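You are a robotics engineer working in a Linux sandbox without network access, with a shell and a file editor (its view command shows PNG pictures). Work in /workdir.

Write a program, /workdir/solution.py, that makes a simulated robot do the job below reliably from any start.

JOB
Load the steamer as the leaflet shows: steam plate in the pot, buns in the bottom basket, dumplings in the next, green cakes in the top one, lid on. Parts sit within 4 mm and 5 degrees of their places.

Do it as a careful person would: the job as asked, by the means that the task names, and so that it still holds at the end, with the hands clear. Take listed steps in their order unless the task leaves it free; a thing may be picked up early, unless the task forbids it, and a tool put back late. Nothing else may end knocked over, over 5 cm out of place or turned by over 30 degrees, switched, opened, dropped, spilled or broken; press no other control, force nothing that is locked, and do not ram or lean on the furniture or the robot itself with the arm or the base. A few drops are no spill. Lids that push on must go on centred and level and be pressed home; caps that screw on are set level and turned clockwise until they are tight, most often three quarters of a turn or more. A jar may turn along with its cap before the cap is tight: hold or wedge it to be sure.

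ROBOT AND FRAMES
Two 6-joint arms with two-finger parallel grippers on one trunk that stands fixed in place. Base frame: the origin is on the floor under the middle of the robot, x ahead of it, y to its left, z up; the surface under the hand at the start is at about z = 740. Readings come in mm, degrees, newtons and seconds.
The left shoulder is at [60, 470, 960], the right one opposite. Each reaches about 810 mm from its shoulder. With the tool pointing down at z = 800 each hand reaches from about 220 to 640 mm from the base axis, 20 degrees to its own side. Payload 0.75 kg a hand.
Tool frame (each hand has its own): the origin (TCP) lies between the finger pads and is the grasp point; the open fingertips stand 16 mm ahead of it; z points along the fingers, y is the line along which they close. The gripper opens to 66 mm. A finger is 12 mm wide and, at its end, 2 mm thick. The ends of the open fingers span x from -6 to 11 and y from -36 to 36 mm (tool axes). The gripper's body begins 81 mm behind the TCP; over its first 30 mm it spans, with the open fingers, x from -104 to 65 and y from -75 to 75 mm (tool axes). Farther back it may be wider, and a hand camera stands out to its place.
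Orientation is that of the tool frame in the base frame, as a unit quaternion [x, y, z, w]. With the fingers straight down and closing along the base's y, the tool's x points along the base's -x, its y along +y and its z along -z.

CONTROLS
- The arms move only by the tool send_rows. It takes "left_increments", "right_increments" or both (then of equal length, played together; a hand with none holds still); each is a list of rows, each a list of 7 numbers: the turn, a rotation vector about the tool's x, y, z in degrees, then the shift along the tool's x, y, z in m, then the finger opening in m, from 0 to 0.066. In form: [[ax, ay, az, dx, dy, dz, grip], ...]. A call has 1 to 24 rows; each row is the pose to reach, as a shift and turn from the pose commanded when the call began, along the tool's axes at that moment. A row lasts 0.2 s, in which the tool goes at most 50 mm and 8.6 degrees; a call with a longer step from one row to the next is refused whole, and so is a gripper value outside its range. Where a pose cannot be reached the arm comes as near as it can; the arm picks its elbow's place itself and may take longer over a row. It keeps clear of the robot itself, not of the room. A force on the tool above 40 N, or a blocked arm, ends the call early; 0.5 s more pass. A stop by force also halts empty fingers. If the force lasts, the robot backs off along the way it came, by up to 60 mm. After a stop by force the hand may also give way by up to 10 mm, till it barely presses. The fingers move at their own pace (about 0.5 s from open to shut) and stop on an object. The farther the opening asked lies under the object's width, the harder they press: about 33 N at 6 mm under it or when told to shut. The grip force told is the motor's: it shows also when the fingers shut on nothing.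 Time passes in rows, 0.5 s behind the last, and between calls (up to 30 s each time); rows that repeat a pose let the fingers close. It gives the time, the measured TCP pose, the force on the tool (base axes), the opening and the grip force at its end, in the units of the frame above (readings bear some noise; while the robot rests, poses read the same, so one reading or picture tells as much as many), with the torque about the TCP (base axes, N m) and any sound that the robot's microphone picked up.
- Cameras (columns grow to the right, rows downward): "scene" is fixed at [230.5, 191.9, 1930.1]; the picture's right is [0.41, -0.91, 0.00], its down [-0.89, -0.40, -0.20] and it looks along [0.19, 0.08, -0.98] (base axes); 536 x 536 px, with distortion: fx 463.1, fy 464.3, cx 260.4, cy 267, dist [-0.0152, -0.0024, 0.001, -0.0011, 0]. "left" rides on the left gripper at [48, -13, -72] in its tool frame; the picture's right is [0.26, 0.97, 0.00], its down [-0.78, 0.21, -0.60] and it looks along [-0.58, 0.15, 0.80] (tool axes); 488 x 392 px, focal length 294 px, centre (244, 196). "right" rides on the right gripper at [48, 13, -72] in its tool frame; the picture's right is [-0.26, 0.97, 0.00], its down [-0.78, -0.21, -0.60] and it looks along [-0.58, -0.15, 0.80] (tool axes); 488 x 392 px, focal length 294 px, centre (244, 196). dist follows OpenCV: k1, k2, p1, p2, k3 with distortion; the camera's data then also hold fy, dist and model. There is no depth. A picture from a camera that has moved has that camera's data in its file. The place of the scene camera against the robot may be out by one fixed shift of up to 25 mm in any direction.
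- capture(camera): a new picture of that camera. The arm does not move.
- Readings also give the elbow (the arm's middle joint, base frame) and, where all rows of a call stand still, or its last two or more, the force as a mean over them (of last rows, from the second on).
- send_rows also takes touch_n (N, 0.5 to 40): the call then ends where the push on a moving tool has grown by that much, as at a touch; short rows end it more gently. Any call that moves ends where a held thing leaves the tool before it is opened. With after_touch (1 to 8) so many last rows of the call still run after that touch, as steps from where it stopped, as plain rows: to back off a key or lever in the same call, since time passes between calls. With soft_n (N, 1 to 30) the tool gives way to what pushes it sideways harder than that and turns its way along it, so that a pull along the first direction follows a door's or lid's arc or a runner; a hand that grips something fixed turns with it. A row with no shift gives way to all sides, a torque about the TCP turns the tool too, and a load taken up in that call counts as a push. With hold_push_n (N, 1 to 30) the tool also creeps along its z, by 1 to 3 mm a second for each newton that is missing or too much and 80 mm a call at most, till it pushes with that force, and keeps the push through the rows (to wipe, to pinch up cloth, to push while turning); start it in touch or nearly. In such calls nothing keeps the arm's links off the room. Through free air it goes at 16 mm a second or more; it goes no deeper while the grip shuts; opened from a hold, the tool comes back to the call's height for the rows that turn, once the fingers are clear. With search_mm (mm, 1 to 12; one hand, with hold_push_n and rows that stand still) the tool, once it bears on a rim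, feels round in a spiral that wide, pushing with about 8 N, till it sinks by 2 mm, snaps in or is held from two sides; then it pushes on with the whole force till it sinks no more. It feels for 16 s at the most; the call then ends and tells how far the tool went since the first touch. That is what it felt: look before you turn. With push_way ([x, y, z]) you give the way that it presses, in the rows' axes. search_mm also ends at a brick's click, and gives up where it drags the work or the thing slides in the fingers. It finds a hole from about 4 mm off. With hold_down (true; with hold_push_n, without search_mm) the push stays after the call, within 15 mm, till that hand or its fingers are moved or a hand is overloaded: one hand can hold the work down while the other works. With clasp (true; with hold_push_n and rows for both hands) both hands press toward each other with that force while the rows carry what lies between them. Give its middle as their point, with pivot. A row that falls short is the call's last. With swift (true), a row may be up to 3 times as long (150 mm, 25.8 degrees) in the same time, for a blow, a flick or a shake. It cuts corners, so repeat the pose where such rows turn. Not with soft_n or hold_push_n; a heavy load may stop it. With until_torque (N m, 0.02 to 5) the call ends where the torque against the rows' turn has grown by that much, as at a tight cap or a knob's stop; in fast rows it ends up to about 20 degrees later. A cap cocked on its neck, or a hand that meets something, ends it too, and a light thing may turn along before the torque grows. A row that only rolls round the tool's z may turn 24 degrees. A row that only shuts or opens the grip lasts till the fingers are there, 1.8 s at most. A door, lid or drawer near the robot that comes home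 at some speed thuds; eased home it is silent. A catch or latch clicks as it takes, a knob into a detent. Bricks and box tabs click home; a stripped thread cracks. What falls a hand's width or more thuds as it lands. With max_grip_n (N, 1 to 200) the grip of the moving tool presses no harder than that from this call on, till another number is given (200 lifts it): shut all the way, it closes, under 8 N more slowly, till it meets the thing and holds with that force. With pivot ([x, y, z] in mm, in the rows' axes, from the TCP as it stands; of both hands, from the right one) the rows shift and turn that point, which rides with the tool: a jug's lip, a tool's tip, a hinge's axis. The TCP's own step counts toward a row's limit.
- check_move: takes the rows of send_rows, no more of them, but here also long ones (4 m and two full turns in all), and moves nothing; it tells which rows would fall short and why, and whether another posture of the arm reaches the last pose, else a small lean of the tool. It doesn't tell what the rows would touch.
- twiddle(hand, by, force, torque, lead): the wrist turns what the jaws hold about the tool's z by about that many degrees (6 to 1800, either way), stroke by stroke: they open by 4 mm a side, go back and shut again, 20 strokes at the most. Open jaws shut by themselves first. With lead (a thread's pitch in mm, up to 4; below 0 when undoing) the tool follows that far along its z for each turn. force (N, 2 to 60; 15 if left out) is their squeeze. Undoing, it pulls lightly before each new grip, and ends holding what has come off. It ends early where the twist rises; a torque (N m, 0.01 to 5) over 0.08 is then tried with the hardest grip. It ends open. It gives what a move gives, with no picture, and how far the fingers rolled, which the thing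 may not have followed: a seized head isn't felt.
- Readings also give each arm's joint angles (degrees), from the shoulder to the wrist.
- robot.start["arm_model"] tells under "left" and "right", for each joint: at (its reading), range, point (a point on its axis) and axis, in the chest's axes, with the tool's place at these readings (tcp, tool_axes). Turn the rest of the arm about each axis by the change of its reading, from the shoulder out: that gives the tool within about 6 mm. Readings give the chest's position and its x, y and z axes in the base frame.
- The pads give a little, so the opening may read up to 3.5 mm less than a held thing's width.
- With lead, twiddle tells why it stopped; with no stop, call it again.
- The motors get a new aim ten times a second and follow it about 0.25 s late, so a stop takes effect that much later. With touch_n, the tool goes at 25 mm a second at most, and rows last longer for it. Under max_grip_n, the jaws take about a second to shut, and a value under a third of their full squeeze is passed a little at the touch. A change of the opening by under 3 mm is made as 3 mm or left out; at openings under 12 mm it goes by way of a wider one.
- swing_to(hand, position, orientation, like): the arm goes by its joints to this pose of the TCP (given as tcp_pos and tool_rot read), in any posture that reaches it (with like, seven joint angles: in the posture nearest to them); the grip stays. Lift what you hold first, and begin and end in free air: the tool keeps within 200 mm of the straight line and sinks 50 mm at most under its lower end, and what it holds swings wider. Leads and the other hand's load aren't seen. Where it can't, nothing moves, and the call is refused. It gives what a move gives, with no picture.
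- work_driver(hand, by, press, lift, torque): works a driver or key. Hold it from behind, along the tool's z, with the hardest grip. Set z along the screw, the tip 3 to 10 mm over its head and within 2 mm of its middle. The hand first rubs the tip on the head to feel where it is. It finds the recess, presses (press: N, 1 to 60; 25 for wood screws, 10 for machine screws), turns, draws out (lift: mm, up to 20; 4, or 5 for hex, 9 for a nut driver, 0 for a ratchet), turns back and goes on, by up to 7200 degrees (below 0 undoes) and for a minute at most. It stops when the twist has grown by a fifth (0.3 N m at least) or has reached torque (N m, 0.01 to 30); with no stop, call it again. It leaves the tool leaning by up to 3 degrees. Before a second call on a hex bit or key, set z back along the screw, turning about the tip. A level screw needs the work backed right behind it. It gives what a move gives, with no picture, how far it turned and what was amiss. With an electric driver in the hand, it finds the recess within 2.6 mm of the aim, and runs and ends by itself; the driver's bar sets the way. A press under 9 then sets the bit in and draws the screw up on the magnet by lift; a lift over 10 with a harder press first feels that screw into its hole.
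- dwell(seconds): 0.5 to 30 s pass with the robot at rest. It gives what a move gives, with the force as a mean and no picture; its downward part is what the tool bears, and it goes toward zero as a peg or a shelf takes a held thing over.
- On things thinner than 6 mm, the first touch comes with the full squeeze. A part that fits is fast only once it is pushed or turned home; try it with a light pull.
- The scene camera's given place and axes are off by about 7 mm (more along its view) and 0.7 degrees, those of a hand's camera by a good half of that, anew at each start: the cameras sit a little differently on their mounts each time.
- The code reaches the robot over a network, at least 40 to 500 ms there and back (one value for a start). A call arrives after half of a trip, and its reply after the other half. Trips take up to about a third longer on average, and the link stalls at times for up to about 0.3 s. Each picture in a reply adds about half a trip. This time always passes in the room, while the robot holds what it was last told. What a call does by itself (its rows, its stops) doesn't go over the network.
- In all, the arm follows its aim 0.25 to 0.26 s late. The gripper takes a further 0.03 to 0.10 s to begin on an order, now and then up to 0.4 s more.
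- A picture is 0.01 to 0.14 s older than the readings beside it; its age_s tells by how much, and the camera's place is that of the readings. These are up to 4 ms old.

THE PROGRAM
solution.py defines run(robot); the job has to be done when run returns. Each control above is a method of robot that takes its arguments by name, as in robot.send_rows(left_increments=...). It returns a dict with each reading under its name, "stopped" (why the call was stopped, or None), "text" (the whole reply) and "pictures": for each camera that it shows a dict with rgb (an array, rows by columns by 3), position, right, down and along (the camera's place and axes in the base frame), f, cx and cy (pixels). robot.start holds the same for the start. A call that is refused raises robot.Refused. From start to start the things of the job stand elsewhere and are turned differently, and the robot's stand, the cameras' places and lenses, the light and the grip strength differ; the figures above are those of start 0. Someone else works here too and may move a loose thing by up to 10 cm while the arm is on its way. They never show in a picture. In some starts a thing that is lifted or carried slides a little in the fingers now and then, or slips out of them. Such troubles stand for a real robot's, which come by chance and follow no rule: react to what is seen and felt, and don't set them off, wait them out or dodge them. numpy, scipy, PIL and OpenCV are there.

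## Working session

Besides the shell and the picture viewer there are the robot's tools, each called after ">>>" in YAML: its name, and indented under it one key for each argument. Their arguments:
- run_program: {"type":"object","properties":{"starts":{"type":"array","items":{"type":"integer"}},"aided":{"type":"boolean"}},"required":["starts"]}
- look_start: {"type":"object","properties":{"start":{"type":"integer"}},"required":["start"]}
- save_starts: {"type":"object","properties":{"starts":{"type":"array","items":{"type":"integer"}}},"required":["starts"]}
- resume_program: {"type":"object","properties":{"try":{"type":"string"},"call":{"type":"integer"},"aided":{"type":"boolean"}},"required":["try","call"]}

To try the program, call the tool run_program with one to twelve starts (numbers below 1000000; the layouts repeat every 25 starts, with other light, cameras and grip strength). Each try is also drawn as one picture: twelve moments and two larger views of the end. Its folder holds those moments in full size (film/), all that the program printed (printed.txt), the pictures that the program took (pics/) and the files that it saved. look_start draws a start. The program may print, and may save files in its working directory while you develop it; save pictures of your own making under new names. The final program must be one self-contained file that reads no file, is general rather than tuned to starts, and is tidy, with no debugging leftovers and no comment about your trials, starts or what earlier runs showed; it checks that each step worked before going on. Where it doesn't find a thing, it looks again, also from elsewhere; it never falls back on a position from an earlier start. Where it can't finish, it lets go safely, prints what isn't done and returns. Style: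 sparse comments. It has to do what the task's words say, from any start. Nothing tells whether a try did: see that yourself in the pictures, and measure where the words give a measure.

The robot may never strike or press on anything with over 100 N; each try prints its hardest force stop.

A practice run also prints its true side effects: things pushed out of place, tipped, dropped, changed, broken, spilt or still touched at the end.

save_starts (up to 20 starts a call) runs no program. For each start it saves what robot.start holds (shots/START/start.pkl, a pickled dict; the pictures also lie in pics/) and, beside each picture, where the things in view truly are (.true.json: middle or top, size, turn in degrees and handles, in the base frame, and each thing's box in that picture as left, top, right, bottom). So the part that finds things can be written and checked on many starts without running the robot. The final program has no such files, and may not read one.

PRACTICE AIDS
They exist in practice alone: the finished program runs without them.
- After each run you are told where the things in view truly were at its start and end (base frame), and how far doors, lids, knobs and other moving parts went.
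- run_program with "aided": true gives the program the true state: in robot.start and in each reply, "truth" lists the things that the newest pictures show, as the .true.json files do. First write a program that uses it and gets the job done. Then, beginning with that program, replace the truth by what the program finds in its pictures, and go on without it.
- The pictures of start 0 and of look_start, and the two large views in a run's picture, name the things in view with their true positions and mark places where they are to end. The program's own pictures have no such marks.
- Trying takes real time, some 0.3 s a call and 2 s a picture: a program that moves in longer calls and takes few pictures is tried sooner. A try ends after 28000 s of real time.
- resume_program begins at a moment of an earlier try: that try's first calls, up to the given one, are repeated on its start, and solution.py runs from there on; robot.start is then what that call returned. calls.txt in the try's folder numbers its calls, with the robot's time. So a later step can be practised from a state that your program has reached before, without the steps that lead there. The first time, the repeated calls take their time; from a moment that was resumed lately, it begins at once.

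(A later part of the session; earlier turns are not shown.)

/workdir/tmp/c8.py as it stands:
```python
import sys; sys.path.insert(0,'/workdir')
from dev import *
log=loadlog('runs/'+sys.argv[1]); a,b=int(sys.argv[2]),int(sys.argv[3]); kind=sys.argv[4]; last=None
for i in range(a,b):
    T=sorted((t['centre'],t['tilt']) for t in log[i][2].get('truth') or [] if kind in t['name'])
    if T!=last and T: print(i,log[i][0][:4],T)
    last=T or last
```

```bash
cd /workdir; cat src/b_zfit.py; cat tmp/c7.py; sed -n 60,120p dev.py
```

```text
# ---------------------------------------------------------------- things and their outlines

class Shape:
    """A solid of revolution standing on its origin.

    solids: rings of (inner radius, outer radius, bottom, top) that fill it
    edges:  circles of (radius, height, colour inside or None) that show in a picture
    dome:   (radius, height) profile of a convex part of one colour
    """

    def __init__(self, solids, edges=(), dome=(), colour=None):
        self.solids, self.edges, self.colour = np.array(solids, float), edges, colour
        self.radius, self.height = self.solids[:, 1].max(), self.solids[:, 3].max()
        self.dome = np.vstack([circle(40) * r + UP * z for r, z in dome] + [np.zeros((0, 3))])
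        self.skin = np.vstack([circle(max(8, int(r / 3))) * r + UP * z for _, r, *ends in solids for z in ends])


SHAPES = {
    'pot': Shape([(0, 74, 5, 74), (70.5, 77, 50, 90), (70.5, 88.5, 86, 90), (70.5, 74, 90, 97)],
                 [(70.6, 97, None), (75.4, 94, None), (88.6, 90, None), (57.7, 74, None)]),
    'basket': Shape([(70.5, 82.5, 0, 45), (70.5, 74, 45, 52), (0, 71, 0, 13)],
                    [(70.5, 52, None), (75.7, 49.5, None), (82.6, 45, None), (82.2, 0, 'bamboo')]),
    'plate': Shape([(0, 67, 0, 3), (0, 8.6, 0, 22)], [(67, 2.8, None)], [(8.5, 3.5), (8.6, 20.2), (6.8, 22)], 'black'),
    'lid': Shape([(0, 82.5, 0, 24), (0, 12.5, 0, 46)], [(82.7, 24, None), (77, 24, None), (82.3, 0, 'bamboo')],
                 [(12.4, 24), (12.6, 43), (10, 46)], 'wood'),
    'bun': Shape([(0, 24.5, 4, 19), (0, 19, 0, 25), (0, 11, 0, 33)], (),
                 [(17, 0), (21.7, 3), (24.6, 8), (25, 12), (24.2, 17), (21.5, 23.3), (15.3, 28.7), (8, 32)], 'bun'),
    'dumpling': Shape([(0, 17.5, 0, 30.5)], [(13.1, 30.7, 'filling')],
                      [(13, 0), (16.8, 4.2), (18, 11), (17.4, 18), (17.4, 30.2)], 'dumpling'),
    'cake': Shape([(0, 19, 0, 20.2)], [(9.4, 20.5, None), (7, 20.5, None)],
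                  [(17.3, 0), (18.5, 3), (19.1, 8), (19.4, 13), (18, 18), (14.5, 20.6)], 'cake'),
}
FOOD = {'bun': 4, 'dumpling': 5, 'cake': 5}
FLOOR, SLAT_PITCH = 13.5, 15.55


def upright(axis):
    """The shortest turn from the vertical to this axis."""
    way = np.cross(UP, axis)
    return Rot.from_rotvec(unit(way + [1e-9, 0, 0]) * np.arctan2(norm(way), axis[2])).as_matrix()


class Thing:
    def __init__(self, kind, pos, axis=UP):
        self.kind, self.shape = kind, SHAPES[kind]
        self.pos, self.axis = np.array(pos, float), np.array(axis, float)
        self.yaw, self.match, self.points, self.failed_grasps = None, 0., 0, []

    @property
    def middle(self):
        return self.pos + self.axis * self.shape.height / 2

    @property
    def tilt(self):
        return float(np.degrees(np.arccos(np.clip(self.axis[2], -1, 1))))

    def copy(self):
        return Thing(self.kind, self.pos, self.axis)

    def become(self, other):
        self.pos, self.axis = other.pos, other.axis

    def put(self, points):
        return self.pos + points @ upright(self.axis).T

    def distances(self, points):
        """Signed distances to each of its solids, along a new first axis."""
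        rel = points - self.pos
        z = rel @ self.axis
        r = np.sqrt(np.maximum((rel * rel).sum(-1) - z * z, 0))
        return np.array([box(np.maximum(r - r1, r0 - r if r0 else -99), np.maximum(z - z1, z0 - z))
                         for r0, r1, z0, z1 in self.shape.solids])


def box(a, b):
    return np.hypot(np.maximum(a, 0), np.maximum(b, 0)) + np.minimum(np.maximum(a, b), 0)


def hidden(points, eye, things):
    steps = points[:, None] + unit(eye - points)[:, None] * np.r_[2:30:2., 30:200:5.][:, None]
    blocked = np.zeros(len(points), bool)
    for thing in things:
        if norm(steps[::4, ::4] - thing.middle).min() < 1.2 * thing.shape.radius + 25:
            blocked |= (thing.distances(steps) < -.5).any((0, 2))
    return blocked


def curves(thing, view):
    """The closed curves that the thing shows in this view, with the colour inside each."""
    shape = thing.shape
    if len(shape.dome):
        cloud = thing.put(shape.dome)
        px = view.project(cloud)
        hull = cv2.convexHull(px.astype(np.float32), returnPoints=False)[:, 0]
        hull = np.r_[hull, hull[0]]
        along = np.r_[0, np.cumsum(norm(np.diff(px[hull], axis=0)))]
        at = np.arange(48) * along[-1] / 48
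        yield np.transpose([np.interp(at, along, c) for c in cloud[hull].T]), shape.colour, False
    for r, z, colour in shape.edges:
        near = norm(thing.put(circle(12) * r + UP * z) - view.pos).min() < 150
        yield thing.put(circle(20 if r < 30 else 200 if near else 80) * r + UP * z), colour, True


def evidence(thing, views, others, modes, share):
    """For each visible outline point: how each mode moves it, and the edges found along its normal."""
    found = []
    for view in views:
        if unit(thing.middle - view.pos) @ view.axes[:, 2] < .3:
            continue
        for points, colour, own in curves(thing, view):
            px = view.project(points)
            way = unit(np.roll(px, -1, 0) - np.roll(px, 1, 0))
            normal = way[:, ::-1] * [1, -1]
            normal *= np.sign((normal * (px - px.mean(0))).sum())
            seen = (sample(view.free, px) > .9) & ((points - view.pos) @ view.axes[:, 2] > 20)
            if seen.any():
                seen[seen] = ~hidden(points[seen], view.pos, list(others) + [thing] * own)
            if seen.any():
                points, px, normal = points[seen], px[seen], normal[seen]
                moves = modes[:, None, :3] + np.cross(np.radians(modes[:, None, 3:]), points - thing.middle)
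                found.append((view, colour, px, normal, 20 * ((view.project(points + moves / 20) - px) * normal).sum(2).T))
    if not found:
        return np.zeros((0, 5)), None, None
    lever = np.vstack([f[4] for f in found])
    reach = int(np.clip(2.5 * share * np.percentile(norm(lever), 90), 4, 60)) + 4
    offsets, strengths = np.arange(-reach, reach + .1, .5), []
    for view, colour, px, normal, _ in found:
        strip = px[:, None] + normal[:, None] * offsets[:, None]
        slope = norm(np.gradient(np.sqrt(sample(view.image, strip, cv2.BORDER_REPLICATE)), axis=1))
        peak = (slope == maximum_filter(slope, (1, 5))) & (sample(view.free, strip) > .9)
        strength = peak * slope ** 2 / (slope ** 2 + .008 ** 2)
        if colour:
            like = sample(view.colour(colour), strip)
            strength *= ramp(np.roll(like, 5, 1), 0, .6) * ramp(np.roll(like, 5, 1) - np.roll(like, -5, 1), -.15, .45)
        strengths.append(strength)
    return lever, offsets, np.vstack(strengths)


def climb(lever, offsets, strength, guesses, prior):
    """Mean-shift ascent of pose changes on the edges found. Returns the best and its share of edges met."""
    rows = np.arange(len(lever))
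    for blur in [b for b in (8, 4, 2) if b < offsets[-1] / 4] + [1.2, 1.]:
        gap = offsets[:, None] - offsets
        kernel = np.exp(-.5 * (gap / blur) ** 2)
        mass, pull = strength @ kernel, strength @ (kernel * gap)
        for _ in range(6):
            moved = guesses @ lever.T
            at = np.clip(np.rint((moved - offsets[0]) * 2).astype(int), 0, len(offsets) - 1)
            met = mass[rows, at]
            weight = met / (met + .15) * .25 / max(blur / 1.5, 1) * (abs(moved) < offsets[-1])
            target = offsets[at] + pull[rows, at] / (met + 1e-6)
            normal = (lever.T * weight[:, None]) @ lever + np.eye(len(prior))
            guesses = np.linalg.solve(normal, ((weight * target) @ lever + prior)[..., None])[..., 0]
    met = np.minimum(met, 1).sum(1)
    best = np.argmax(met - ((guesses - prior) ** 2).sum(1))
    return guesses[best], float(met[best] / len(lever))


def fit(thing, views, others=(), side=4., up=3., tilt=3., modes=None):
    """The pose near the thing's that best explains the views.

    It may differ by about the given spreads, or along modes: rows of a shift and a turn about its middle.
    """
    if modes is None:
        modes = block_diag(np.diag([side, side, up]), upright(thing.axis)[:, :2].T * tilt)
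    now, total, dice = thing.copy(), np.zeros(len(modes)), np.random.default_rng(0)
    for share in (1, .25, .05):
        lever, offsets, strength = evidence(now, views, others, modes, share)
        if len(lever) < 12:
            break
        guesses = np.vstack([0 * total, dice.normal(size=(int(40 * share), len(modes))) * share])
        step, now.match = climb(lever, offsets, strength, guesses, -total)
        total = total + step
        now.axis, now.points = turn(total @ modes[:, 3:]) @ thing.axis, len(lever)
        now.pos = thing.middle + total @ modes[:, :3] - now.axis * now.shape.height / 2
    return now


def worth(thing):
    return thing.points * (thing.match - .45)


def fit_tumbled(thing, views, others):
    """As fit, for a thing that may lean, and for food that may lie on its side or upside down."""
    best = fit(thing, views, others, side=5, up=5, tilt=10 if thing.kind in FOOD else 2)
    if best.match > .72 or best.points < 30:
        return best
    axes = np.vstack([circle(8), unit(circle(5) + UP), UP, -UP]) if thing.kind in FOOD else unit(circle(6) + 5 * UP)
    guesses = [Thing(thing.kind, best.middle - axis * thing.shape.height / 2, axis) for axis in axes]
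    spreads = (3, 3, 16) if thing.kind in FOOD else (7, 7, 5)
    return max([best] + [fit(guess, views, others, *spreads) for guess in guesses], key=worth)


# ---------------------------------------------------------------- finding things

CELL = 3.
GRID = np.mgrid[150:900:CELL, -600:930:CELL, 0:1][..., 0].transpose(1, 2, 0)


def overhead(views, z, layer):
    """The mean over the views of a layer laid on the level z, and how many views see each cell."""
    total, count, points = 0., 0., GRID + UP * z
    for view in views:
        px, ray = view.project(points), view.pos - points
        weight = sample(view.free, px) * ramp(norm(ray), 750, 550) * ramp(unit(ray)[..., 2], .3, .5)
        total, count = total + weight * layer(view, px), count + weight
    return total / (count + .05), count


def colour_map(views, name, z):
    return overhead(views, z, lambda view, px: sample(view.colour(name), px))


def grain(view, px):
    """Direction of edges as a doubled angle, so that both polarities agree."""
    dx, dy = np.gradient(np.sqrt(sample(view.image, px, cv2.BORDER_REPLICATE)), axis=(0, 1))
    doubled = ((dx + 1j * dy) ** 2).sum(-1)
    return doubled / (abs(doubled) + .03 ** 2)


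def band(field, inner, outer, order=0):
    k = (np.mgrid[-45:46, -45:46] * CELL * [[[1]], [[1j]]]).sum(0)
    inside = (abs(k) >= inner) & (abs(k) <= outer)
    return fftconvolve(field, inside * np.exp(-1j * order * np.angle(k)) / inside.sum(), 'same').real


def candidates(kind, views, level):
    shape = SHAPES[kind]
    r = shape.radius
    if kind in FOOD:
        like, count = colour_map(views, kind, level + shape.height / 2)
        score, least = (band(like, 0, .7 * r) - band(like, 1.5 * r, 2 * r)) * (count > .5), .25
    else:
        r, z, _ = shape.edges[0]
        score, least = band(overhead(views, level + z, grain)[0], r - 4, r + 4, 2), .07
        score *= ramp(band(colour_map(views, 'bamboo', level + z)[0], 0, 60), *((.2, .4) if kind in ('basket', 'lid') else (.5, .3)))
    peaks = (score == maximum_filter(score, int(1.4 * r / CELL))) & (score > least)
    return [(s, Thing(kind, pos + UP * level)) for s, pos in zip(score[peaks], GRID[peaks])]


def facing(thing, views, most=5):
    """The nearest views that show the thing."""
    shown = [v for v in views if sample(v.free, v.project(thing.put(thing.shape.skin))).mean() > .3]
    return sorted(shown, key=lambda v: norm(v.pos - thing.middle))[:most]


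def clash(a, b):
    if (a.kind in FOOD) != (b.kind in FOOD):
        piece, part = (a, b) if a.kind in FOOD else (b, a)
        return part.distances(piece.middle).min() < 4
    level = abs(a.middle[2] - b.middle[2]) < (a.shape.height + b.shape.height) / 2 - 12
    return level and norm((a.middle - b.middle)[:2]) < .8 * (a.shape.radius + b.shape.radius)


def is_new(thing, views, others):
    """False if a known thing is in its place, or lies in its line of sight in every view."""
    twins = np.reshape([other.middle for other in others if other.kind == thing.kind], (-1, 3))
    return (not any(clash(thing, other) for other in others)
            and any((norm(np.cross(unit(thing.middle - v.pos), twins - v.pos)) > .7 * thing.shape.radius).all()
                    for v in facing(thing, views)))


def detect(kind, views, others, levels=(TABLE,), most=1):
    """New things of this kind that stand on about these levels, best first."""
    rise = BOARD / 2 if kind in FOOD else 0
    guesses, found, kept = [], [], []
    for _, guess in sorted(sum([candidates(kind, views, z + rise) for z in levels], []), key=lambda c: -c[0]):
        if len(guesses) < most + 5 and is_new(guess, views, guesses + others):
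            guesses.append(guess)
    for guess in guesses:
        if sum(t.match > .72 for t in kept) >= most:
            break
        found.append(fit_tumbled(guess, facing(guess, views), others))
        kept = []
        for thing in sorted(found, key=lambda t: -t.match * t.points ** .15):
            if thing.points > 30 and thing.match > .56 and is_new(thing, views, kept + others):
                kept.append(thing)
    return kept[:most]


def visible(view, points, things):
    flat = points.reshape(-1, 3)
    return ((sample(view.free, view.project(flat)) > .9) & ~hidden(flat, view.pos, things)).reshape(points.shape[:-1])


def wrong_way_up(thing, views, others):
    """A bun's outline fits either way up, but only its top has pleats."""
    if thing.kind != 'bun':
        return False
    view = max(views, key=lambda v: abs(unit(v.pos - thing.middle) @ thing.axis))
    top = (view.pos - thing.middle) @ thing.axis > 0
    rings = np.array([thing.put(circle(96) * r + UP * z * top) for r, z in ((9, 31.5), (12, 30), (15, 28.5))])
    light = np.log(sample(view.image, view.project(rings)).mean(-1) + .02)
    pleats = norm(abs(np.fft.rfft(light))[:, 9:16]).mean() / 48
    dbg('  pleats', top, float(1000 * pleats))
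    return visible(view, rings, others).all() and top != (pleats > .02)


def slat_direction(basket, views):
    floor = np.mgrid[-60:61:2., -60:61:2., 0:1].reshape(3, -1).T
    floor = floor[norm(floor) < 62]
    waves = np.exp(2j * np.pi / SLAT_PITCH * floor @ circle(720)[180:540].T)
    points, power = basket.put(floor + UP * FLOOR), np.zeros(360)
    for view in views:
        seen = visible(view, points, [basket])
        if seen.any():
            light = np.sqrt(sample(view.image, view.project(points[seen])).mean(1))
            power += abs((light - light.mean()) @ waves[seen]) ** 2
    return np.argmax(power) / 2


def handle_direction(pot, views):
    points = pot.put(np.array([circle(720) * r + UP * z for r, z in ((91, 68), (95, 68), (99, 67))]))
    seen = np.array([visible(view, points, [pot]) for view in views])
    dark = np.array([sample(view.colour('black'), view.project(points)) for view in views])
    ring = ((dark - .4) * seen).sum((0, 1)).reshape(2, 360).sum(0)
    return np.argmax(sum(np.roll(ring, k) * ramp(abs(k), 34, 14) for k in range(-34, 35))) / 2


def red_wall(view, pot):
    """Where the middle of the pot's red wall shows, or None."""
    red = (view.colour('red') * view.free > .5).astype(np.uint8)
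    stats, centres = (a[1:] for a in cv2.connectedComponentsWithStats(red)[2:])
    rays = np.c_[(centres - CENTRE) / FOCAL, np.ones(len(centres))] @ view.axes.T
    spots = view.pos + rays * (pot.pos[2] + 40 - view.pos[2]) / rays[:, 2:]
    areas = stats[:, cv2.CC_STAT_AREA] * (norm(spots - pot.middle) < 240)
    return spots[np.argmax(areas)] if (areas > 150).any() else None
import sys; sys.path.insert(0,'/workdir')
from dev import *
R=Run('runs/'+sys.argv[1]); kind=sys.argv[2]; calls=[int(c) for c in sys.argv[3:]]
ims=[]
for c in calls:
    fs=[f for f in R.fits if f['call']==c and f['guess'][0]==kind]
    f=max(fs,key=lambda f:f['points']*(f['match']-.3)); g,v,o,k,out=R.case(f)
    for w in v[-3:]:
        s=norm(w.pos-out.middle)/FOCAL
        ims.append(cv2.resize(draw(w,[out],s*5,(out.middle,150)),(300,300)))
while len(ims)%4: ims.append(ims[0]*0)
cv2.imwrite('tmp/x.png',np.vstack([np.hstack(ims[i:i+4]) for i in range(0,len(ims),4)]))
    """Replays a run; returns job and list of (call index, guess, views, others, kwargs, result)."""
    global fit
    r = Replay(run, stop); job = Job(r); fits = []; real = fit
    def spy(thing, views, others=(), **k):
        out = real(thing, views, others, **k); fits.append((r.i, thing.copy(), list(views), [o.copy() for o in others], k, out)); return out
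    fit = spy
    try: job.load()
    except (End, Trouble) as e: print('end', e)
    fit = real
    return job, fits
class Run:
    def __init__(s, run):
        s.name = run; s.log = loadlog(run); d = pickle.load(open(run + '/fits.pkl', 'rb')); s.fits = d['fits']; s.arms = {}
        for h, (cal, shift, grey) in d['arms'].items():
            a = s.arms[h] = Arm(Fake(s.log), h); a.cal, a.shift, a.grey = cal, shift, grey
        s.first = next(i for i, e in enumerate(s.log) if e[0] == 'capture' and e[1]['camera'] == 'right')
    def view(s, index, hand=None, width=None):
        hand = s.log[index][1]['camera']; a = s.arms[hand]
        a.width = width or next(e[2][hand + '_gripper_width'] for e in s.log[index::-1] if hand + '_gripper_width' in e[2])
        v = View(a, withrgb(s.log[index][2]['pictures'][hand])); v.index = index; return v
    def case(s, f):
        return Thing(*f['guess']), [s.view(*v) for v in f['views']], [Thing(*o) for o in f['others']], f['k'], Thing(*f['out'])
```

```bash
cd /workdir; python3 tmp/c7.py 021_start52 dumpling 141 147 149 155; python3 tmp/c8.py 021_start52 130 160 dumpling
```

```text
130 send [([304.0, 105.0, 764.0], 0), ([333.0, -266.0, 756.0], 0), ([344.0, -10.0, 764.0], 0), ([403.0, 176.0, 764.0], 0), ([476.0, -26.0, 757.0], 91)]
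131 send [([304.0, 105.0, 764.0], 0), ([333.0, -266.0, 756.0], 0), ([344.0, -10.0, 764.0], 0), ([403.0, 176.0, 764.0], 0), ([476.0, -26.0, 808.0], 91)]
132 send [([304.0, 105.0, 764.0], 0), ([333.0, -266.0, 756.0], 0), ([344.0, -10.0, 764.0], 0), ([403.0, 176.0, 764.0], 0), ([404.0, 11.0, 808.0], 134)]
133 send [([304.0, 105.0, 764.0], 0), ([333.0, -266.0, 756.0], 0), ([344.0, -10.0, 764.0], 0), ([401.0, 30.0, 812.0], 171), ([403.0, 176.0, 764.0], 0)]
134 send [([304.0, 105.0, 764.0], 0), ([333.0, -266.0, 756.0], 0), ([344.0, -10.0, 764.0], 0), ([402.0, 29.0, 766.0], 171), ([403.0, 176.0, 764.0], 0)]
135 send [([304.0, 105.0, 764.0], 0), ([333.0, -266.0, 756.0], 0), ([344.0, -10.0, 764.0], 0), ([400.0, 27.0, 764.0], 180), ([403.0, 176.0, 764.0], 0)]
143 send [([304.0, 105.0, 764.0], 0), ([333.0, -266.0, 756.0], 0), ([344.0, -10.0, 764.0], 0), ([357.0, 75.0, 764.0], 180), ([403.0, 176.0, 764.0], 0)]
```

View /workdir/tmp/x.png

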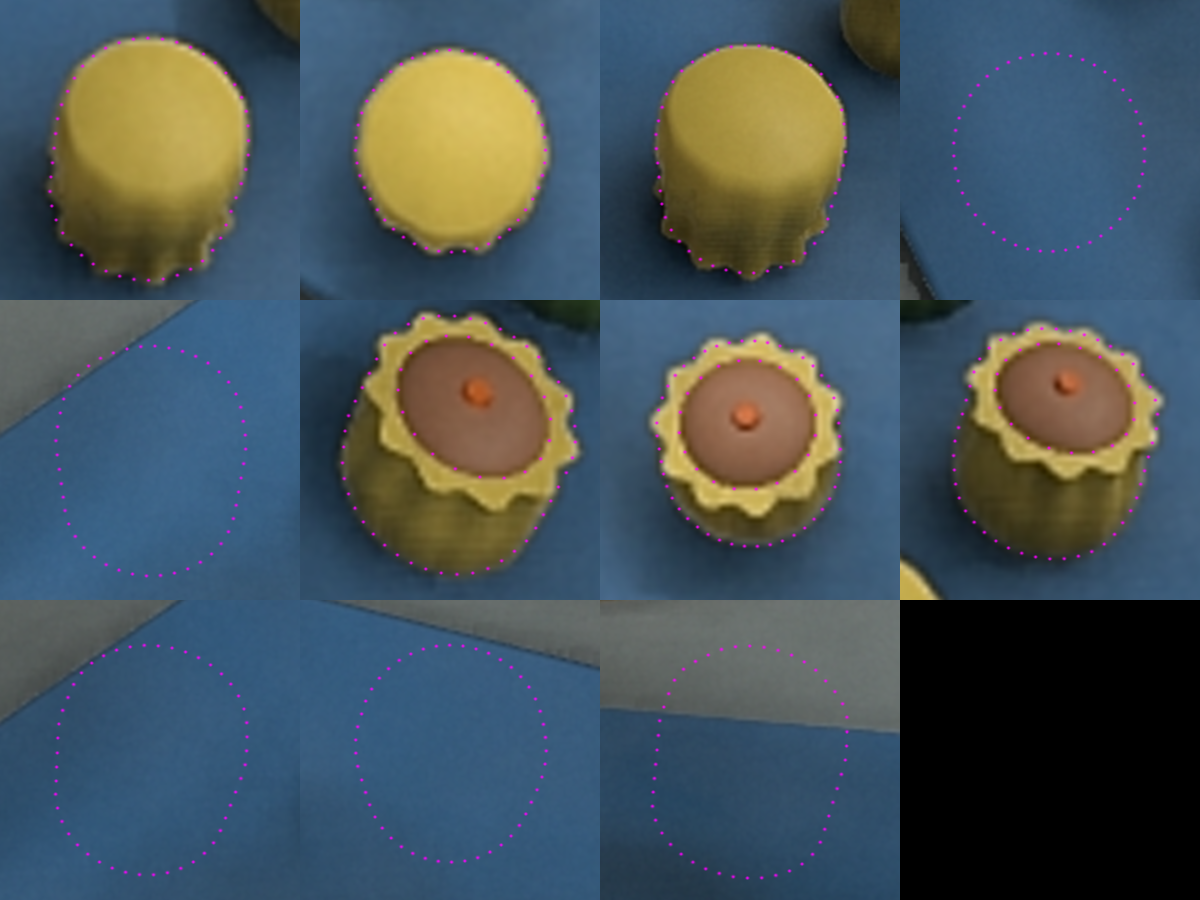

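```bash
cd /workdir; cat runs/021_start56/printed.txt | cut -c1-150; grep -v '   follow\|   route\|refit [bdc][ua][nmk]\|  plan\|  load\|  lean\|  lies\|  put\|^69 ' runs/021_start56/notes.txt | grep -B12 -A22 'pot cannot\|INJECT' | cut -c1-130 | head -20; python3 tmp/c8.py 021_start56 70 900 pot | head -30
```

```text
laid dumpling 91; (a cake is gone from its place)
shifts {1, 2} twist 1
trying again: the pot had been moved
trying again: the pot cannot be measured
trying again: the pot cannot be measured
trying again: the pot cannot be measured
trying again: the pot had been moved
trying again: the bun slipped out of the fingers
trying again: the pot had been moved
trying again: the basket is not where it was
the steamer is loaded
calls 1563 real 4945 cpu 586
273   wall [-0.1 -0.5  0. ]
283   down [ 0.9 -0.3 -0.3] 0.32
291   pot [542.  196.3 740.3] [-0.2 -0.7 -0.2] 0.84 653 [[-12.0, 157.0, 325.0], [-139.0, 68.0, 322.0], [-128.0, -87.0, 326.0]]
292   wall [0.5 0.3 0. ]
292   handle 148.50 [-0.   0.2]
292   refit plate [543.  196.4 825.5] [1.1 0.  0.2] tilt 0.32 match 0.91 336
292 SEATED plate [ 1.  -0.3  0.2] pot [ 1.  -0.3] 0.19 0.00 0
292 TRANSFER left basket [573.4 368.8 739.6] [542.  196.7 830.3] 0.00
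294   refit basket [573.1 369.3 766.2] [-0.4  0.3  0.5] tilt 0.57 match 0.86 195
294   refit basket [552.5 555.1 765.2] [-0.4  0.4 -0.1] tilt 0.50 match 0.92 80
296   refit basket [573.2 369.4 766.6] [0.1 0.1 0.4] tilt 0.95 match 0.84 364
300 grasped basket 10.40 [ 0.6 -0.6  1.3]
302 INJECT [-14.2  52.8   0. ]
302 INJECT twist
304   wall [ -13.3 -100.1    0. ]
304 failed: the pot had been moved
308 SEARCH basket [576.2 366.5 740. ]
312 found [577.8 366.7 766. ] 0.47 0.89 413
318 examined [578.  366.5 766.2] 0.41 0.84 623
324   pot [528.  136.1 739.1] [ 13.4 -12.9  -1.2] 0.46 726 [[-12.0, 156.0, 323.0], [-139.0, 70.0, 325.0], [-129.0, -87.0, 327.0]]
70 capt [([565.0, 150.0, 788.0], 0)]
171 send [([542.0, 175.0, 788.0], 0)]
191 send [([535.0, 183.0, 788.0], 0)]
302 send [([537.0, 114.0, 788.0], 0)]
```

```bash
cd /workdir; grep -v '   follow\|   route\|refit [bdc][ua][nmk]\|  plan\|  load\|  lean\|  lies\|  put\|^69 ' runs/021_start56/notes.txt | awk '$1>=318 && $1<=620' | cut -c1-100 | head -70; grep -n 'not where' -B8 runs/021_start56/notes.txt | head -5
```

```text
318 examined [578.  366.5 766.2] 0.41 0.84 623
324   pot [528.  136.1 739.1] [ 13.4 -12.9  -1.2] 0.46 726 [[-12.0, 156.0, 323.0], [-139.0, 70.0, 32
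325   wall [ 0.5 -2.   0. ]
332   pot [528.7 134.8 737.9] [ 13.6 -12.1  -2.4] 0.46 720 [[-11.0, 156.0, 324.0], [-139.0, 69.0, 32
333   wall [ 0.8 -0.7  0. ]
340   pot [530.3 138.1 735.5] [14.3 -8.2 -4.8] 0.47 710 [[-11.0, 157.0, 324.0], [-141.0, 69.0, 324.0
341   wall [-0.3  0.1  0. ]
348   pot [530.2 136.8 736.6] [14.6 -9.6 -3.8] 0.45 720 [[-12.0, 158.0, 326.0], [-140.0, 68.0, 324.0
349   wall [0.  1.4 0. ]
356   pot [528.6 136.1 736.7] [ 13.  -11.7  -3.6] 0.46 716 [[-12.0, 157.0, 324.0], [-140.0, 68.0, 32
357   wall [ 0.3 -2.6  0. ]
364   pot [531.5 137.8 735.8] [15.5 -7.3 -4.6] 0.46 721 [[-10.0, 157.0, 325.0], [-140.0, 69.0, 326.0
365   wall [-0.2 -0.8  0. ]
372   pot [527.7 136.  739.6] [11.9 -8.3 -0.7] 0.46 722 [[-11.0, 157.0, 326.0], [-140.0, 70.0, 325.0
373   wall [ 0.  -0.2  0. ]
380   pot [530.  135.4 736.9] [14.2 -8.7 -3.4] 0.46 720 [[-12.0, 157.0, 326.0], [-139.0, 69.0, 324.0
381   wall [-0.2  1.2  0. ]
388   pot [531.2 137.5 736.4] [15.6 -7.7 -3.9] 0.45 729 [[-12.0, 156.0, 325.0], [-140.0, 68.0, 322.0
389   wall [ 1.4 -1.8  0. ]
396   pot [527.8 134.9 739. ] [10.8 -8.5 -1.3] 0.49 794 [[-12.0, 156.0, 325.0], [-140.0, 70.0, 324.0
397   wall [-2.   2.1  0. ]
404   pot [527.4 135.1 740.2] [ 12.5 -10.5  -0.2] 0.45 753 [[-12.0, 157.0, 324.0], [-141.0, 69.0, 32
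405   wall [ 2.4 -1.7  0. ]
412   pot [526.8 134.7 739.8] [ 9.4 -9.1 -0.5] 0.51 794 [[-12.0, 158.0, 325.0], [-140.0, 69.0, 326.0
419   pot [539.5 131.2 735.8] [12.7 -3.5 -4. ] 0.64 708 [[-11.0, 157.0, 324.0], [-141.0, 69.0, 324.0
426   pot [545.2 127.3 740.1] [ 5.7 -3.9  4.3] 0.65 892 [[-11.0, 157.0, 324.0], [-140.0, 70.0, 326.0
427   wall [-29.6  20.9   0. ]
427   handle 145.00 [-0.   0.1]
427   refit plate [546.4 127.1 825.5] [ 0.2 -0.3  0.2] tilt 0.34 match 0.88 329
427 TRANSFER left basket [578.  366.3 740.2] [545.2 127.5 830.1] 0.00
429   refit basket [577.7 367.  766.3] [-0.4  0.5  0.1] tilt 0.42 match 0.86 194
429   refit basket [552.3 555.6 765.2] [-0.2  0.4 -0. ] tilt 0.40 match 0.88 76
431   refit basket [577.7 367.  766.3] [ 0.  0. -0.] tilt 0.30 match 0.84 414
435 grasped basket 10.90 [-1.1 -0.6 -3.3]
437 INJECT [ 0.  60.3  0. ]
440   wall [  0.5 -61.2   0. ]
440 failed: the pot had been moved
445 SEARCH basket [577.8 367.8 740. ]
449 found [577.7 367.5 766.2] 0.37 0.87 405
455 examined [577.4 367.8 766.1] 0.10 0.82 617
462   pot [545.  127.5 740.6] [-0.7  1.1  0.5] 0.78 646 [[-12.0, 156.0, 328.0], [-118.0, 102.0, 323.
463   wall [ 0.7 -4.   0. ]
463   handle 145.00 [ 0.2 -0. ]
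463   refit plate [546.3 127.6 825.9] [ 0.1  0.3 -0.1] tilt 0.82 match 0.85 332
463 TRANSFER left basket [577.4 367.7 740.1] [545.3 127.5 830.6] 0.00
466   refit basket [578.1 367.4 765.6] [ 0.7 -0.3 -0.5] tilt 0.53 match 0.84 203
466   refit basket [378.9 355.4 766.4] [ 0.4  0.3 -0.1] tilt 0.26 match 0.83 34
468   refit basket [577.9 367.4 766.1] [-0.2  0.   0.5] tilt 0.42 match 0.81 430
468   refit basket [378.6 355.  766.5] [-0.3 -0.4  0.1] tilt 0.21 match 0.85 220
472 grasped basket 10.90 [ 0.3  0.3 -1.5]
476   wall [ 0.2 -0.1  0. ]
485   down [-0.   0.4  0.6] 0.11
493   pot [545.3 127.6 740.5] [ 0.3  0.  -0.1] 0.80 87 [[-9.0, 157.0, 337.0], [-118.0, 103.0, 339.0]
494   wall [-1.4 -0.6  0. ]
494   handle 145.00 [ 0.2 -0. ]
494   refit basket [545.8 127.4 855.9] [ 0.2 -0.2 -0.6] tilt 0.55 match 0.78 709
494 SEATED basket [ 0.2 -0.4 -0.6] pot [ 0.2 -0.4] 0.58 1.00 14
494 TRANSFER left bun [335.1 178.8 747.4] [553.2  87.2 843.8] 0.00
502 grasped bun 48.50 [ 1.1 -0.1  0.6]
507   wall [-1.1  4.   0. ]
516   down [-0.3 -0.4  0.1] 0.22
522   basket [-0.4  0.2  0.5] 0.78 441
522   pleats True 73.73
522 SEATED basket [ 0.2 -0.4 -0.6] pot [ 0.2 -0.4] 0.58 1.00 14
522 SEATED basket [ 0.2 -0.4 -0.6] pot [ 0.2 -0.4] 0.58 1.00 4
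522 TRANSFER left bun [412.5 183.8 748.8] [586.  135.  843.3] 0.00
530 grasped bun 48.70 [ 1.   0.  -0.2]
534   wall [0.6 0.5 0. ]
540   down [1.1 0.3 3.8] 8.21
546   basket [-0.7  0.5  1.3] 0.83 432
```

```bash
cd /workdir; grep -v '   follow\|   route\|  plan\|  load\|  lean\|  lies\|  put\|^69 ' runs/021_start56/notes.txt | awk '$1>=620' | grep -n 'failed\|SEARCH\|SEATED\|  pot\|INJECT\|STOCK' | cut -c1-110 | uniq -f1 | head -70
```

```text
10:631 SEATED basket [ 0.2 -0.4 -0.6] pot [ 0.2 -0.4] 0.58 1.00 4
48:682   pot [545.4 127.2 740.5] [ 0.1 -0.3 -0. ] 0.87 87 [[-12.0, 158.0, 341.0], [-117.0, 104.0, 339.0], [-14
52:683 SEATED basket [-0.4  0.   0.7] pot [-0.4  0. ] 0.31 2.00 4
59:713   pot [545.2 127.1 740.5] [-0.2 -0.1 -0. ] 0.85 90 [[-51.0, 150.0, 364.0], [-118.0, 102.0, 363.0], [-14
63:714 SEATED basket [0.4 1.2 0.2] pot [0.4 1.2] 0.28 0.00 0
76:740 SEATED basket [0.4 1.2 0.2] pot [0.4 1.2] 0.28 0.00 4
85:759 SEARCH dumpling [403.9   2.5 750.9]
98:793 SEATED basket [0.4 1.2 0.2] pot [0.4 1.2] 0.28 0.00 4
184:981   pot [545.3 127.8 740.5] [ 0.   0.7 -0. ] 0.85 90 [[-52.0, 149.0, 363.0], [-118.0, 104.0, 363.0], [-1
188:982 SEATED basket [0.1 1.1 0.3] pot [0.1 1.1] 0.09 0.50 4
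195:1013   pot [545.6 127.4 740.4] [ 0.3 -0.4 -0. ] 0.84 94 [[-49.0, 148.0, 379.0], [-118.0, 103.0, 389.0], [-
199:1014 SEATED basket [-0.5  1.1 -0.4] pot [-0.5  1.3] 0.47 2.00 0
200:1014 STOCK cake 1 left
211:1076 SEATED basket [-0.5  1.1 -0.4] pot [-0.5  1.3] 0.47 2.00 4
303:1290   pot [545.7 127.5 740.4] [ 0.1  0.1 -0. ] 0.87 95 [[-50.0, 150.0, 385.0], [-117.0, 105.0, 386.0], [-
307:1291 SEATED basket [-1.   1.9  0.1] pot [-1.  2.] 0.16 2.00 4
319:1323 failed: the pot had been moved
320:1327 SEARCH lid [394.  -58.8 748. ]
323:1343   pot [571.8 121.4 740.4] [-1.3  0.6  0. ] 0.44 105 [[-12.0, 213.0, 335.0], [-118.0, 103.0, 384.0], [
325:1351   pot [567.9 119.7 740.5] [-5.4 -1.1  0. ] 0.50 103 [[-11.0, 213.0, 337.0], [-118.0, 103.0, 386.0], [
335:1376   pot [565.6 125.7 740.4] [-2.3  6.  -0. ] 0.52 127 [[-114.0, 179.0, 358.0], [-211.0, -11.0, 360.0], 
339:1377 SEARCH lid [565.8 126.9 966.5]
342:1389 SEATED lid [ 1.5 -7.7 -1.3] pot [ 1.  -6.4] 11.97 0.00 0
349:1416   pot [565.2 132.4 740.4] [-0.4  6.7 -0. ] 0.48 132 [[-11.0, 214.0, 358.0], [-118.0, 104.0, 408.0], [
351:1424   pot [565.5 130.3 740.5] [-0.   4.6  0.1] 0.47 113 [[-11.0, 213.0, 356.0], [-117.0, 103.0, 406.0], [
353:1432   pot [564.5 131.7 740.5] [-1.1  5.9  0.1] 0.44 120 [[-10.0, 214.0, 356.0], [-118.0, 104.0, 411.0], [
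355:1440   pot [563.6 132.8 740.5] [-2.1  7.2  0.1] 0.51 141 [[-10.0, 214.0, 357.0], [-118.0, 104.0, 408.0], [
359:1441 SEARCH lid [563.8 134.  966.5]
362:1453 SEATED lid [ 3.4 -7.8 -0.4] pot [ 2.8 -6.5] 12.15 0.00 1
369:1480   pot [557.6 131.5 740.5] [-6.  -1.3  0. ] 0.55 110 [[-11.0, 215.0, 357.0], [-140.0, 70.0, 405.0], [-
373:1481 SEARCH lid [557.8 132.7 966.6]
376:1493 SEATED lid [ 5.5  1.3 -0.4] pot [4.9 2.5] 11.39 0.00 2
383:1519   pot [545.  127.2 740.4] [-12.6  -4.3  -0.1] 0.68 183 [[-10.0, 214.0, 357.0], [-141.0, 69.0, 406.0],
384:1526   pot [545.6 127.5 740.4] [ 0.5  0.3 -0. ] 0.87 104 [[-11.0, 214.0, 357.0], [-140.0, 69.0, 409.0], [-
388:1527 SEARCH lid [545.7 128.7 966.4]
391:1537 SEATED lid [11.9  3.1  0.7] pot [11.3  4.4] 7.64 0.00 3
398:1561   pot [545.7 127.4 740.3] [ 0.1 -0.1 -0. ] 0.85 104 [[-11.0, 214.0, 358.0], [-119.0, 103.0, 410.0], [
402:1562 SEATED lid [-0.7 -1.2 -0.8] pot [-1.2  0. ] 0.18 0.00 3
```

```bash
cd /workdir; cat probes/stress.py; cat src/z_dev.py; cat build.sh; grep -v '   follow\|   route\|  plan\|  load\|  lean\|  lies\|  put\|^69 ' runs/021_start57/notes.txt | grep -B7 'dumpling had been' | cut -c1-120
```

```text
_survey, _put, _sits, _seat = Job.survey, Job.put, Job.sits, Job.seat
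def _stress_survey(job):
    _survey(job)
    R = job.R = np.random.default_rng(int(abs(job.robot.start['left_tcp_pos'][0]) * 10) + int(abs(job.robot.start['right_tcp_pos'][1]) * 10))
    job.shifts, job.twist, job.n = {int(R.integers(0, 2)), int(R.integers(2, 12))}, int(R.integers(1, 5)), 0
    for kind in R.permutation(list(FOOD))[:2]:
        kind = str(kind); t = min(job.loose(kind), key=lambda x: x.tilt + R.uniform(0, 20) - x.pos[0] / 20)
        final = Place(kind, UP * 200, job.stack[0])
        try:
            for tip in (95, 170)[:int(R.integers(1, 3))]:
                if tip > 120 and (t.tilt < 40 or t.tilt > 130): break
                opts = [job.best_relay(t, final, job.room.but(t), tip, h) for h in (2., 12.)]
                cost, arm, there, _ = opts[int(opts[0][0] > 40)]
                if cost < 60: job.transfer(arm, t, there); job.search(t)
            print('laid', kind, round(t.tilt), end='; ')
        except Trouble as e: print('(%s)' % e)
    print('shifts', job.shifts, 'twist', job.twist)
def _stress_put(job, arm, thing, place):
    if place.base:
        if job.n in job.shifts:
            pot = job.stack[0]; ways = [w * job.R.uniform(45, 90) for w in job.R.permutation(circle(24))]
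            w = max(ways, key=lambda w: min(0, min(norm((pot.pos + w - t.pos)[:2]) - 90 - t.shape.radius for t in job.room.things if apart(t, pot) > 80)) - 50 * (w[0] > 10))
            dbg('INJECT', w); job.shift_steamer(w)
        job.n += 1
        if thing.kind == 'basket' and len(job.stack) - 1 == job.twist:
            place.yaw += 8; job.twist, job.blind = 0, True; dbg('INJECT twist')
    _put(job, arm, thing, place)
def _stress_sits(job, part, place, slack):
    if getattr(job, 'blind', 0) and _sits(job, part, place, 14):
        if not job.lying_on(part): return True
        job.blind = False
    return _sits(job, part, place, slack)
Job.survey, Job.put, Job.sits = _stress_survey, _stress_put, _stress_sits


# dev logging
import pickle as _pk, time as _time, traceback as _tb, sys as _sys
_FITS, _JOB = [], []
class _Spy:
    def __init__(s, robot):
        s._r = robot; s.start = robot.start; s.Refused = robot.Refused; s.log = [('start', {}, s._strip(robot.start))]
    def _strip(s, r):
        r = dict(r)
        if r.get('pictures'): r['pictures'] = {k: {a: b for a, b in v.items() if a != 'rgb'} for k, v in r['pictures'].items()}
        return r
    def __getattr__(s, name):
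        def call(**k):
            try: r = getattr(s._r, name)(**k)
            except s.Refused as e:
                s.log.append((name, k, {'refused': str(e)})); raise
            s.log.append((name, k, s._strip(r))); return r
        return call
_look, _fit, _init = Arm.look, fit, Job.__init__
def _spy_look(arm):
    v = _look(arm); v.index = len(SPY.log) - 1; return v
def _spy_init(job, robot):
    _init(job, robot); _JOB.append(job)
def fit(thing, views, others=(), *a, **k):
    k.update(zip(('side', 'up', 'tilt'), a)); out = _fit(thing, views, others, **k); t = lambda o: (o.kind, o.pos.copy(), o.axis.copy())
    _FITS.append(dict(call=len(SPY.log), by=_sys._getframe(1).f_code.co_name + '<' + _sys._getframe(2).f_code.co_name, guess=t(thing), views=[(v.index, v.arm.hand, v.width) for v in views], others=[t(o) for o in others], k=k, out=t(out), match=out.match, points=out.points))
    return out
Arm.look, Job.__init__ = _spy_look, _spy_init
_run = run
def run(robot, where='.'):
    global SPY
    SPY = spy = _Spy(robot); t = _time.time(); c = _time.process_time()
    try: _run(spy)
    except Exception: print(_tb.format_exc()[-330:]); _NOTES.append(_tb.format_exc())
    finally:
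        if where == '.':
            _pk.dump(spy.log, open('log.pkl', 'wb'))
            open('notes.txt', 'w').write('\n'.join(_NOTES))
        _pk.dump(dict(fits=_FITS, arms={a.hand: (a.cal, a.shift, a.grey) for a in _JOB[0].arms}), open(where + '/fits.pkl', 'wb'))
        print('calls', len(spy.log), 'real', round(_time.time() - t), 'cpu', round(_time.process_time() - c))
#!/bin/bash
cd /workdir/src; cat a_*.py b_*.py c_*.py d_*.py e_*.py ${1:+../probes/$1} z_dev.py > ../solution.py; cd ..; python3 -c "import solution"
157   refit dumpling [373.4 119.1 762.3] [-0.9 -0.2 -0.2] tilt 0.41 match 0.57 28
157   refit dumpling [296.2 119.4 762.4] [-0.4 -0.3 -0.6] tilt 0.72 match 0.58 68
157   refit dumpling [406.6  38.3 762.9] [-0.8  0.5  0. ] tilt 0.73 match 0.49 15
159   refit dumpling [295.2  50.  760.9] [ 0.5 -2.2  1.1] tilt 1.74 match 0.40 136
159 SEARCH dumpling [294.6  53.8 744.6]
166 found [296.2  48.7 762.1] 0.17 0.83 136
172 examined [296.5  48.7 762.2] 0.64 0.68 204
172 failed: the dumpling had been moved
--
177   refit dumpling [374.7 123.1 762.8] [1.4 4.  0.5] tilt 0.39 match 0.50 19
177   refit dumpling [296.3 120.1 761.8] [ 0.1  0.6 -0.5] tilt 0.61 match 0.59 68
177   refit dumpling [406.8  38.2 762.9] [-0.6  0.4 -0. ] tilt 0.82 match 0.59 19
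179   refit dumpling [295.1  50.8 760.6] [ 0.3 -1.8  1.2] tilt 4.51 match 0.40 136
179 SEARCH dumpling [294.8  54.1 744.3]
186 found [296.4  48.6 761.1] 0.27 0.83 136
192 examined [296.3  48.7 762.7] 0.67 0.66 204
192 failed: the dumpling had been moved
--
197   refit dumpling [373.6 119.1 762.2] [ 0.3  0.1 -0.1] tilt 0.44 match 0.66 30
197   refit dumpling [296.3 120.1 761.5] [-0.   0.  -0.3] tilt 0.57 match 0.59 68
197   refit dumpling [406.7  38.3 762.9] [-0.7  0.4  0. ] tilt 0.80 match 0.49 16
199   refit dumpling [295.1  51.4 760.2] [ 0.4 -1.2  0.7] tilt 5.97 match 0.42 136
199 SEARCH dumpling [294.6  54.4 744.3]
206 found [296.2  48.7 762.1] 0.15 0.80 136
212 examined [296.5  48.7 762.6] 0.52 0.69 204
212 failed: the dumpling had been moved
```

```bash
cd /workdir; grep -v '   follow\|   route\|  plan\|  lean\|  lies\|  put\|^69 ' runs/021_start56/notes.txt | awk '$1>=1290 && $1<=1392' | cut -c1-130; echo; cat runs/0{18,19,20,21}_*/notes.txt | grep '^[0-9]*   pot' | sed 's/\[\[.*//' | awk '{print $(NF-1), ($NF<300?"few":"many")}' | awk '{printf "%.1f %s\n", int($1*20)/20*10, $2}' | sort | uniq -c | tr '\n' ';'; cat runs/0{18,19,20,21}_*/notes.txt | grep '^[0-9]*   wall \[' | tr -d '[]' | awk '{d=sqrt($3*$3+$4*$4); print int(d/3)*3}' | sort -n | uniq -c | tr '\n' ';'
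```

```text
1290   pot [545.7 127.5 740.4] [ 0.1  0.1 -0. ] 0.87 95 [[-50.0, 150.0, 385.0], [-117.0, 105.0, 386.0], [-156.0, -11.0, 388.0]]
1291   wall [-0.9  1.   0. ]
1291   handle 145.50 [ 0.2 -0. ]
1291   refit basket [545.3 129.6 947.5] [-0.4  0.6  0.5] tilt 0.23 match 0.75 687
1291 SEATED basket [-1.   1.9  0.1] pot [-1.  2.] 0.16 2.00 4
1291   relay lid 0.00 0.00 16.80 right [390. -60. 748.] []
1291 TRANSFER right lid [577.9 -43.1 739.8] [390. -60. 748.] 0.00
1294   refit lid [582.2 -44.3 763. ] [ 4.3 -1.3  0.1] tilt 0.17 match 0.84 224
1296   refit lid [582.  -44.4 762.9] [-0.2 -0.  -0.1] tilt 0.23 match 0.82 508
1300 grasped lid 24.70 [-4.  -2.4 -4. ]
1302   load [ 0.7 -0.5 -1.2] axis [ 0.2  0.1 -0.1] match 0.79 132 24.70
1304   load [ 1.4 -0.2 -1.4] axis [ 0.2  0.2 -0.1] match 0.82 133 24.70
1306   load [ 1.4 -0.3 -1.3] axis [ 0.2  0.2 -0.1] match 0.82 133 24.70
1307   down [ 2.6 -2.6  0.2] 0.42
1309 TRANSFER left lid [390. -60. 748.] [545.8 128.7 966.5] 0.00
1313   refit lid [392.5 -60.5 772.2] [ 2.5 -0.5  1.2] tilt 0.38 match 0.75 184
1315   refit lid [392.4 -60.2 772.7] [-0.1  0.3  0.4] tilt 0.30 match 0.79 449
1319 grasped lid 24.90 [-1.6  0.2 -0. ]
1321   load [ 0.7  0.6 -0.5] axis [ 0.3 -0.2 -0.1] match 0.82 107 24.90
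1323   wall [27.5 -6.7  0. ]
1323 failed: the pot had been moved
1327 SEARCH lid [394.  -58.8 748. ]
1331 found [394.4 -59.8 772. ] 0.30 0.77 421
1337 examined [395.  -59.7 772.5] 0.32 0.76 556
1343   pot [571.8 121.4 740.4] [-1.3  0.6  0. ] 0.44 105 [[-12.0, 213.0, 335.0], [-118.0, 103.0, 384.0], [-202.0, -65.0, 337.0]]
1344   wall [ 0.1 -0.   0. ]
1351   pot [567.9 119.7 740.5] [-5.4 -1.1  0. ] 0.50 103 [[-11.0, 213.0, 337.0], [-118.0, 103.0, 386.0], [-202.0, -64.0, 338.0]]
1352   wall [5.4 0.9 0. ]
1352   handle 45.00 [ 0.2 -0. ]
1352   refit basket [564.2 128.  944.7] [-3.4  6.3 -2.8] tilt 6.11 match 0.38 566
1352 TRANSFER left lid [395.  -59.9 749.5] [568.  120.9 966.5] 0.00
1354   refit lid [394.7 -59.6 772.6] [-0.3  0.1  0.1] tilt 0.24 match 0.76 182
1356   refit lid [394.5 -59.4 772.8] [-0.2  0.2  0.2] tilt 0.51 match 0.78 454
1360 grasped lid 24.90 [-2.2 -0.1 -1.3]
1362   load [ 0.4  0.9 -1. ] axis [ 0.4 -0.2 -0.2] match 0.80 118 24.90
1364   wall [-0.3  0.1  0. ]
1365   load [ 1.5  1.1 -1.1] axis [ 0.2 -0.2 -0.1] match 0.78 118 24.90
1367   load [ 1.2  1.  -0.9] axis [ 0.3 -0.2 -0.2] match 0.79 120 24.90
1368   down [-0.3 -1.6  7.7] 1.11
1376   pot [565.6 125.7 740.4] [-2.3  6.  -0. ] 0.52 127 [[-114.0, 179.0, 358.0], [-211.0, -11.0, 360.0], [-202.0, -63.0, 362.0]]
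1377   wall [ 2.  -6.1  0. ]
1377   handle 140.50 [ 0.2 -0. ]
1377   refit lid [563.6 130.8 985.9] [-2.1  3.9 -3.5] tilt 1.15 match 0.32 667
1377 SEARCH lid [565.8 126.9 966.5]
1383 found [571.4 117.8 988.4] 12.41 0.68 687
1389 examined [571.7 117.2 987.6] 12.17 0.66 660
1389 SEATED lid [ 1.5 -7.7 -1.3] pot [ 1.  -6.4] 11.97 0.00 0
1389 TRANSFER left lid [567.3 119.3 965.1] [565.8 126.9 966.5] 0.00
1392   refit lid [571.9 118.8 988.8] [0.2 1.6 1.1] tilt 12.49 match 0.75 209

      2 4.0 few;      2 4.5 few;     11 4.5 many;      3 5.0 few;      1 5.0 many;      1 5.5 few;      1 6.0 many;      3 6.5 few;      1 6.5 many;     10 7.0 few;     42 7.5 few;      3 7.5 many;     65 8.0 few;     23 8.0 many;     32 8.5 few;     41 8.5 many;      1 9.0 many;    618 0;     14 3;     11 6;      1 9;      6 12;      5 15;      1 27;      1 36;      1 48;      2 51;      2 57;      5 60;      1 63;      3 66;      1 72;      1 81;      2 84;      1 99;
```

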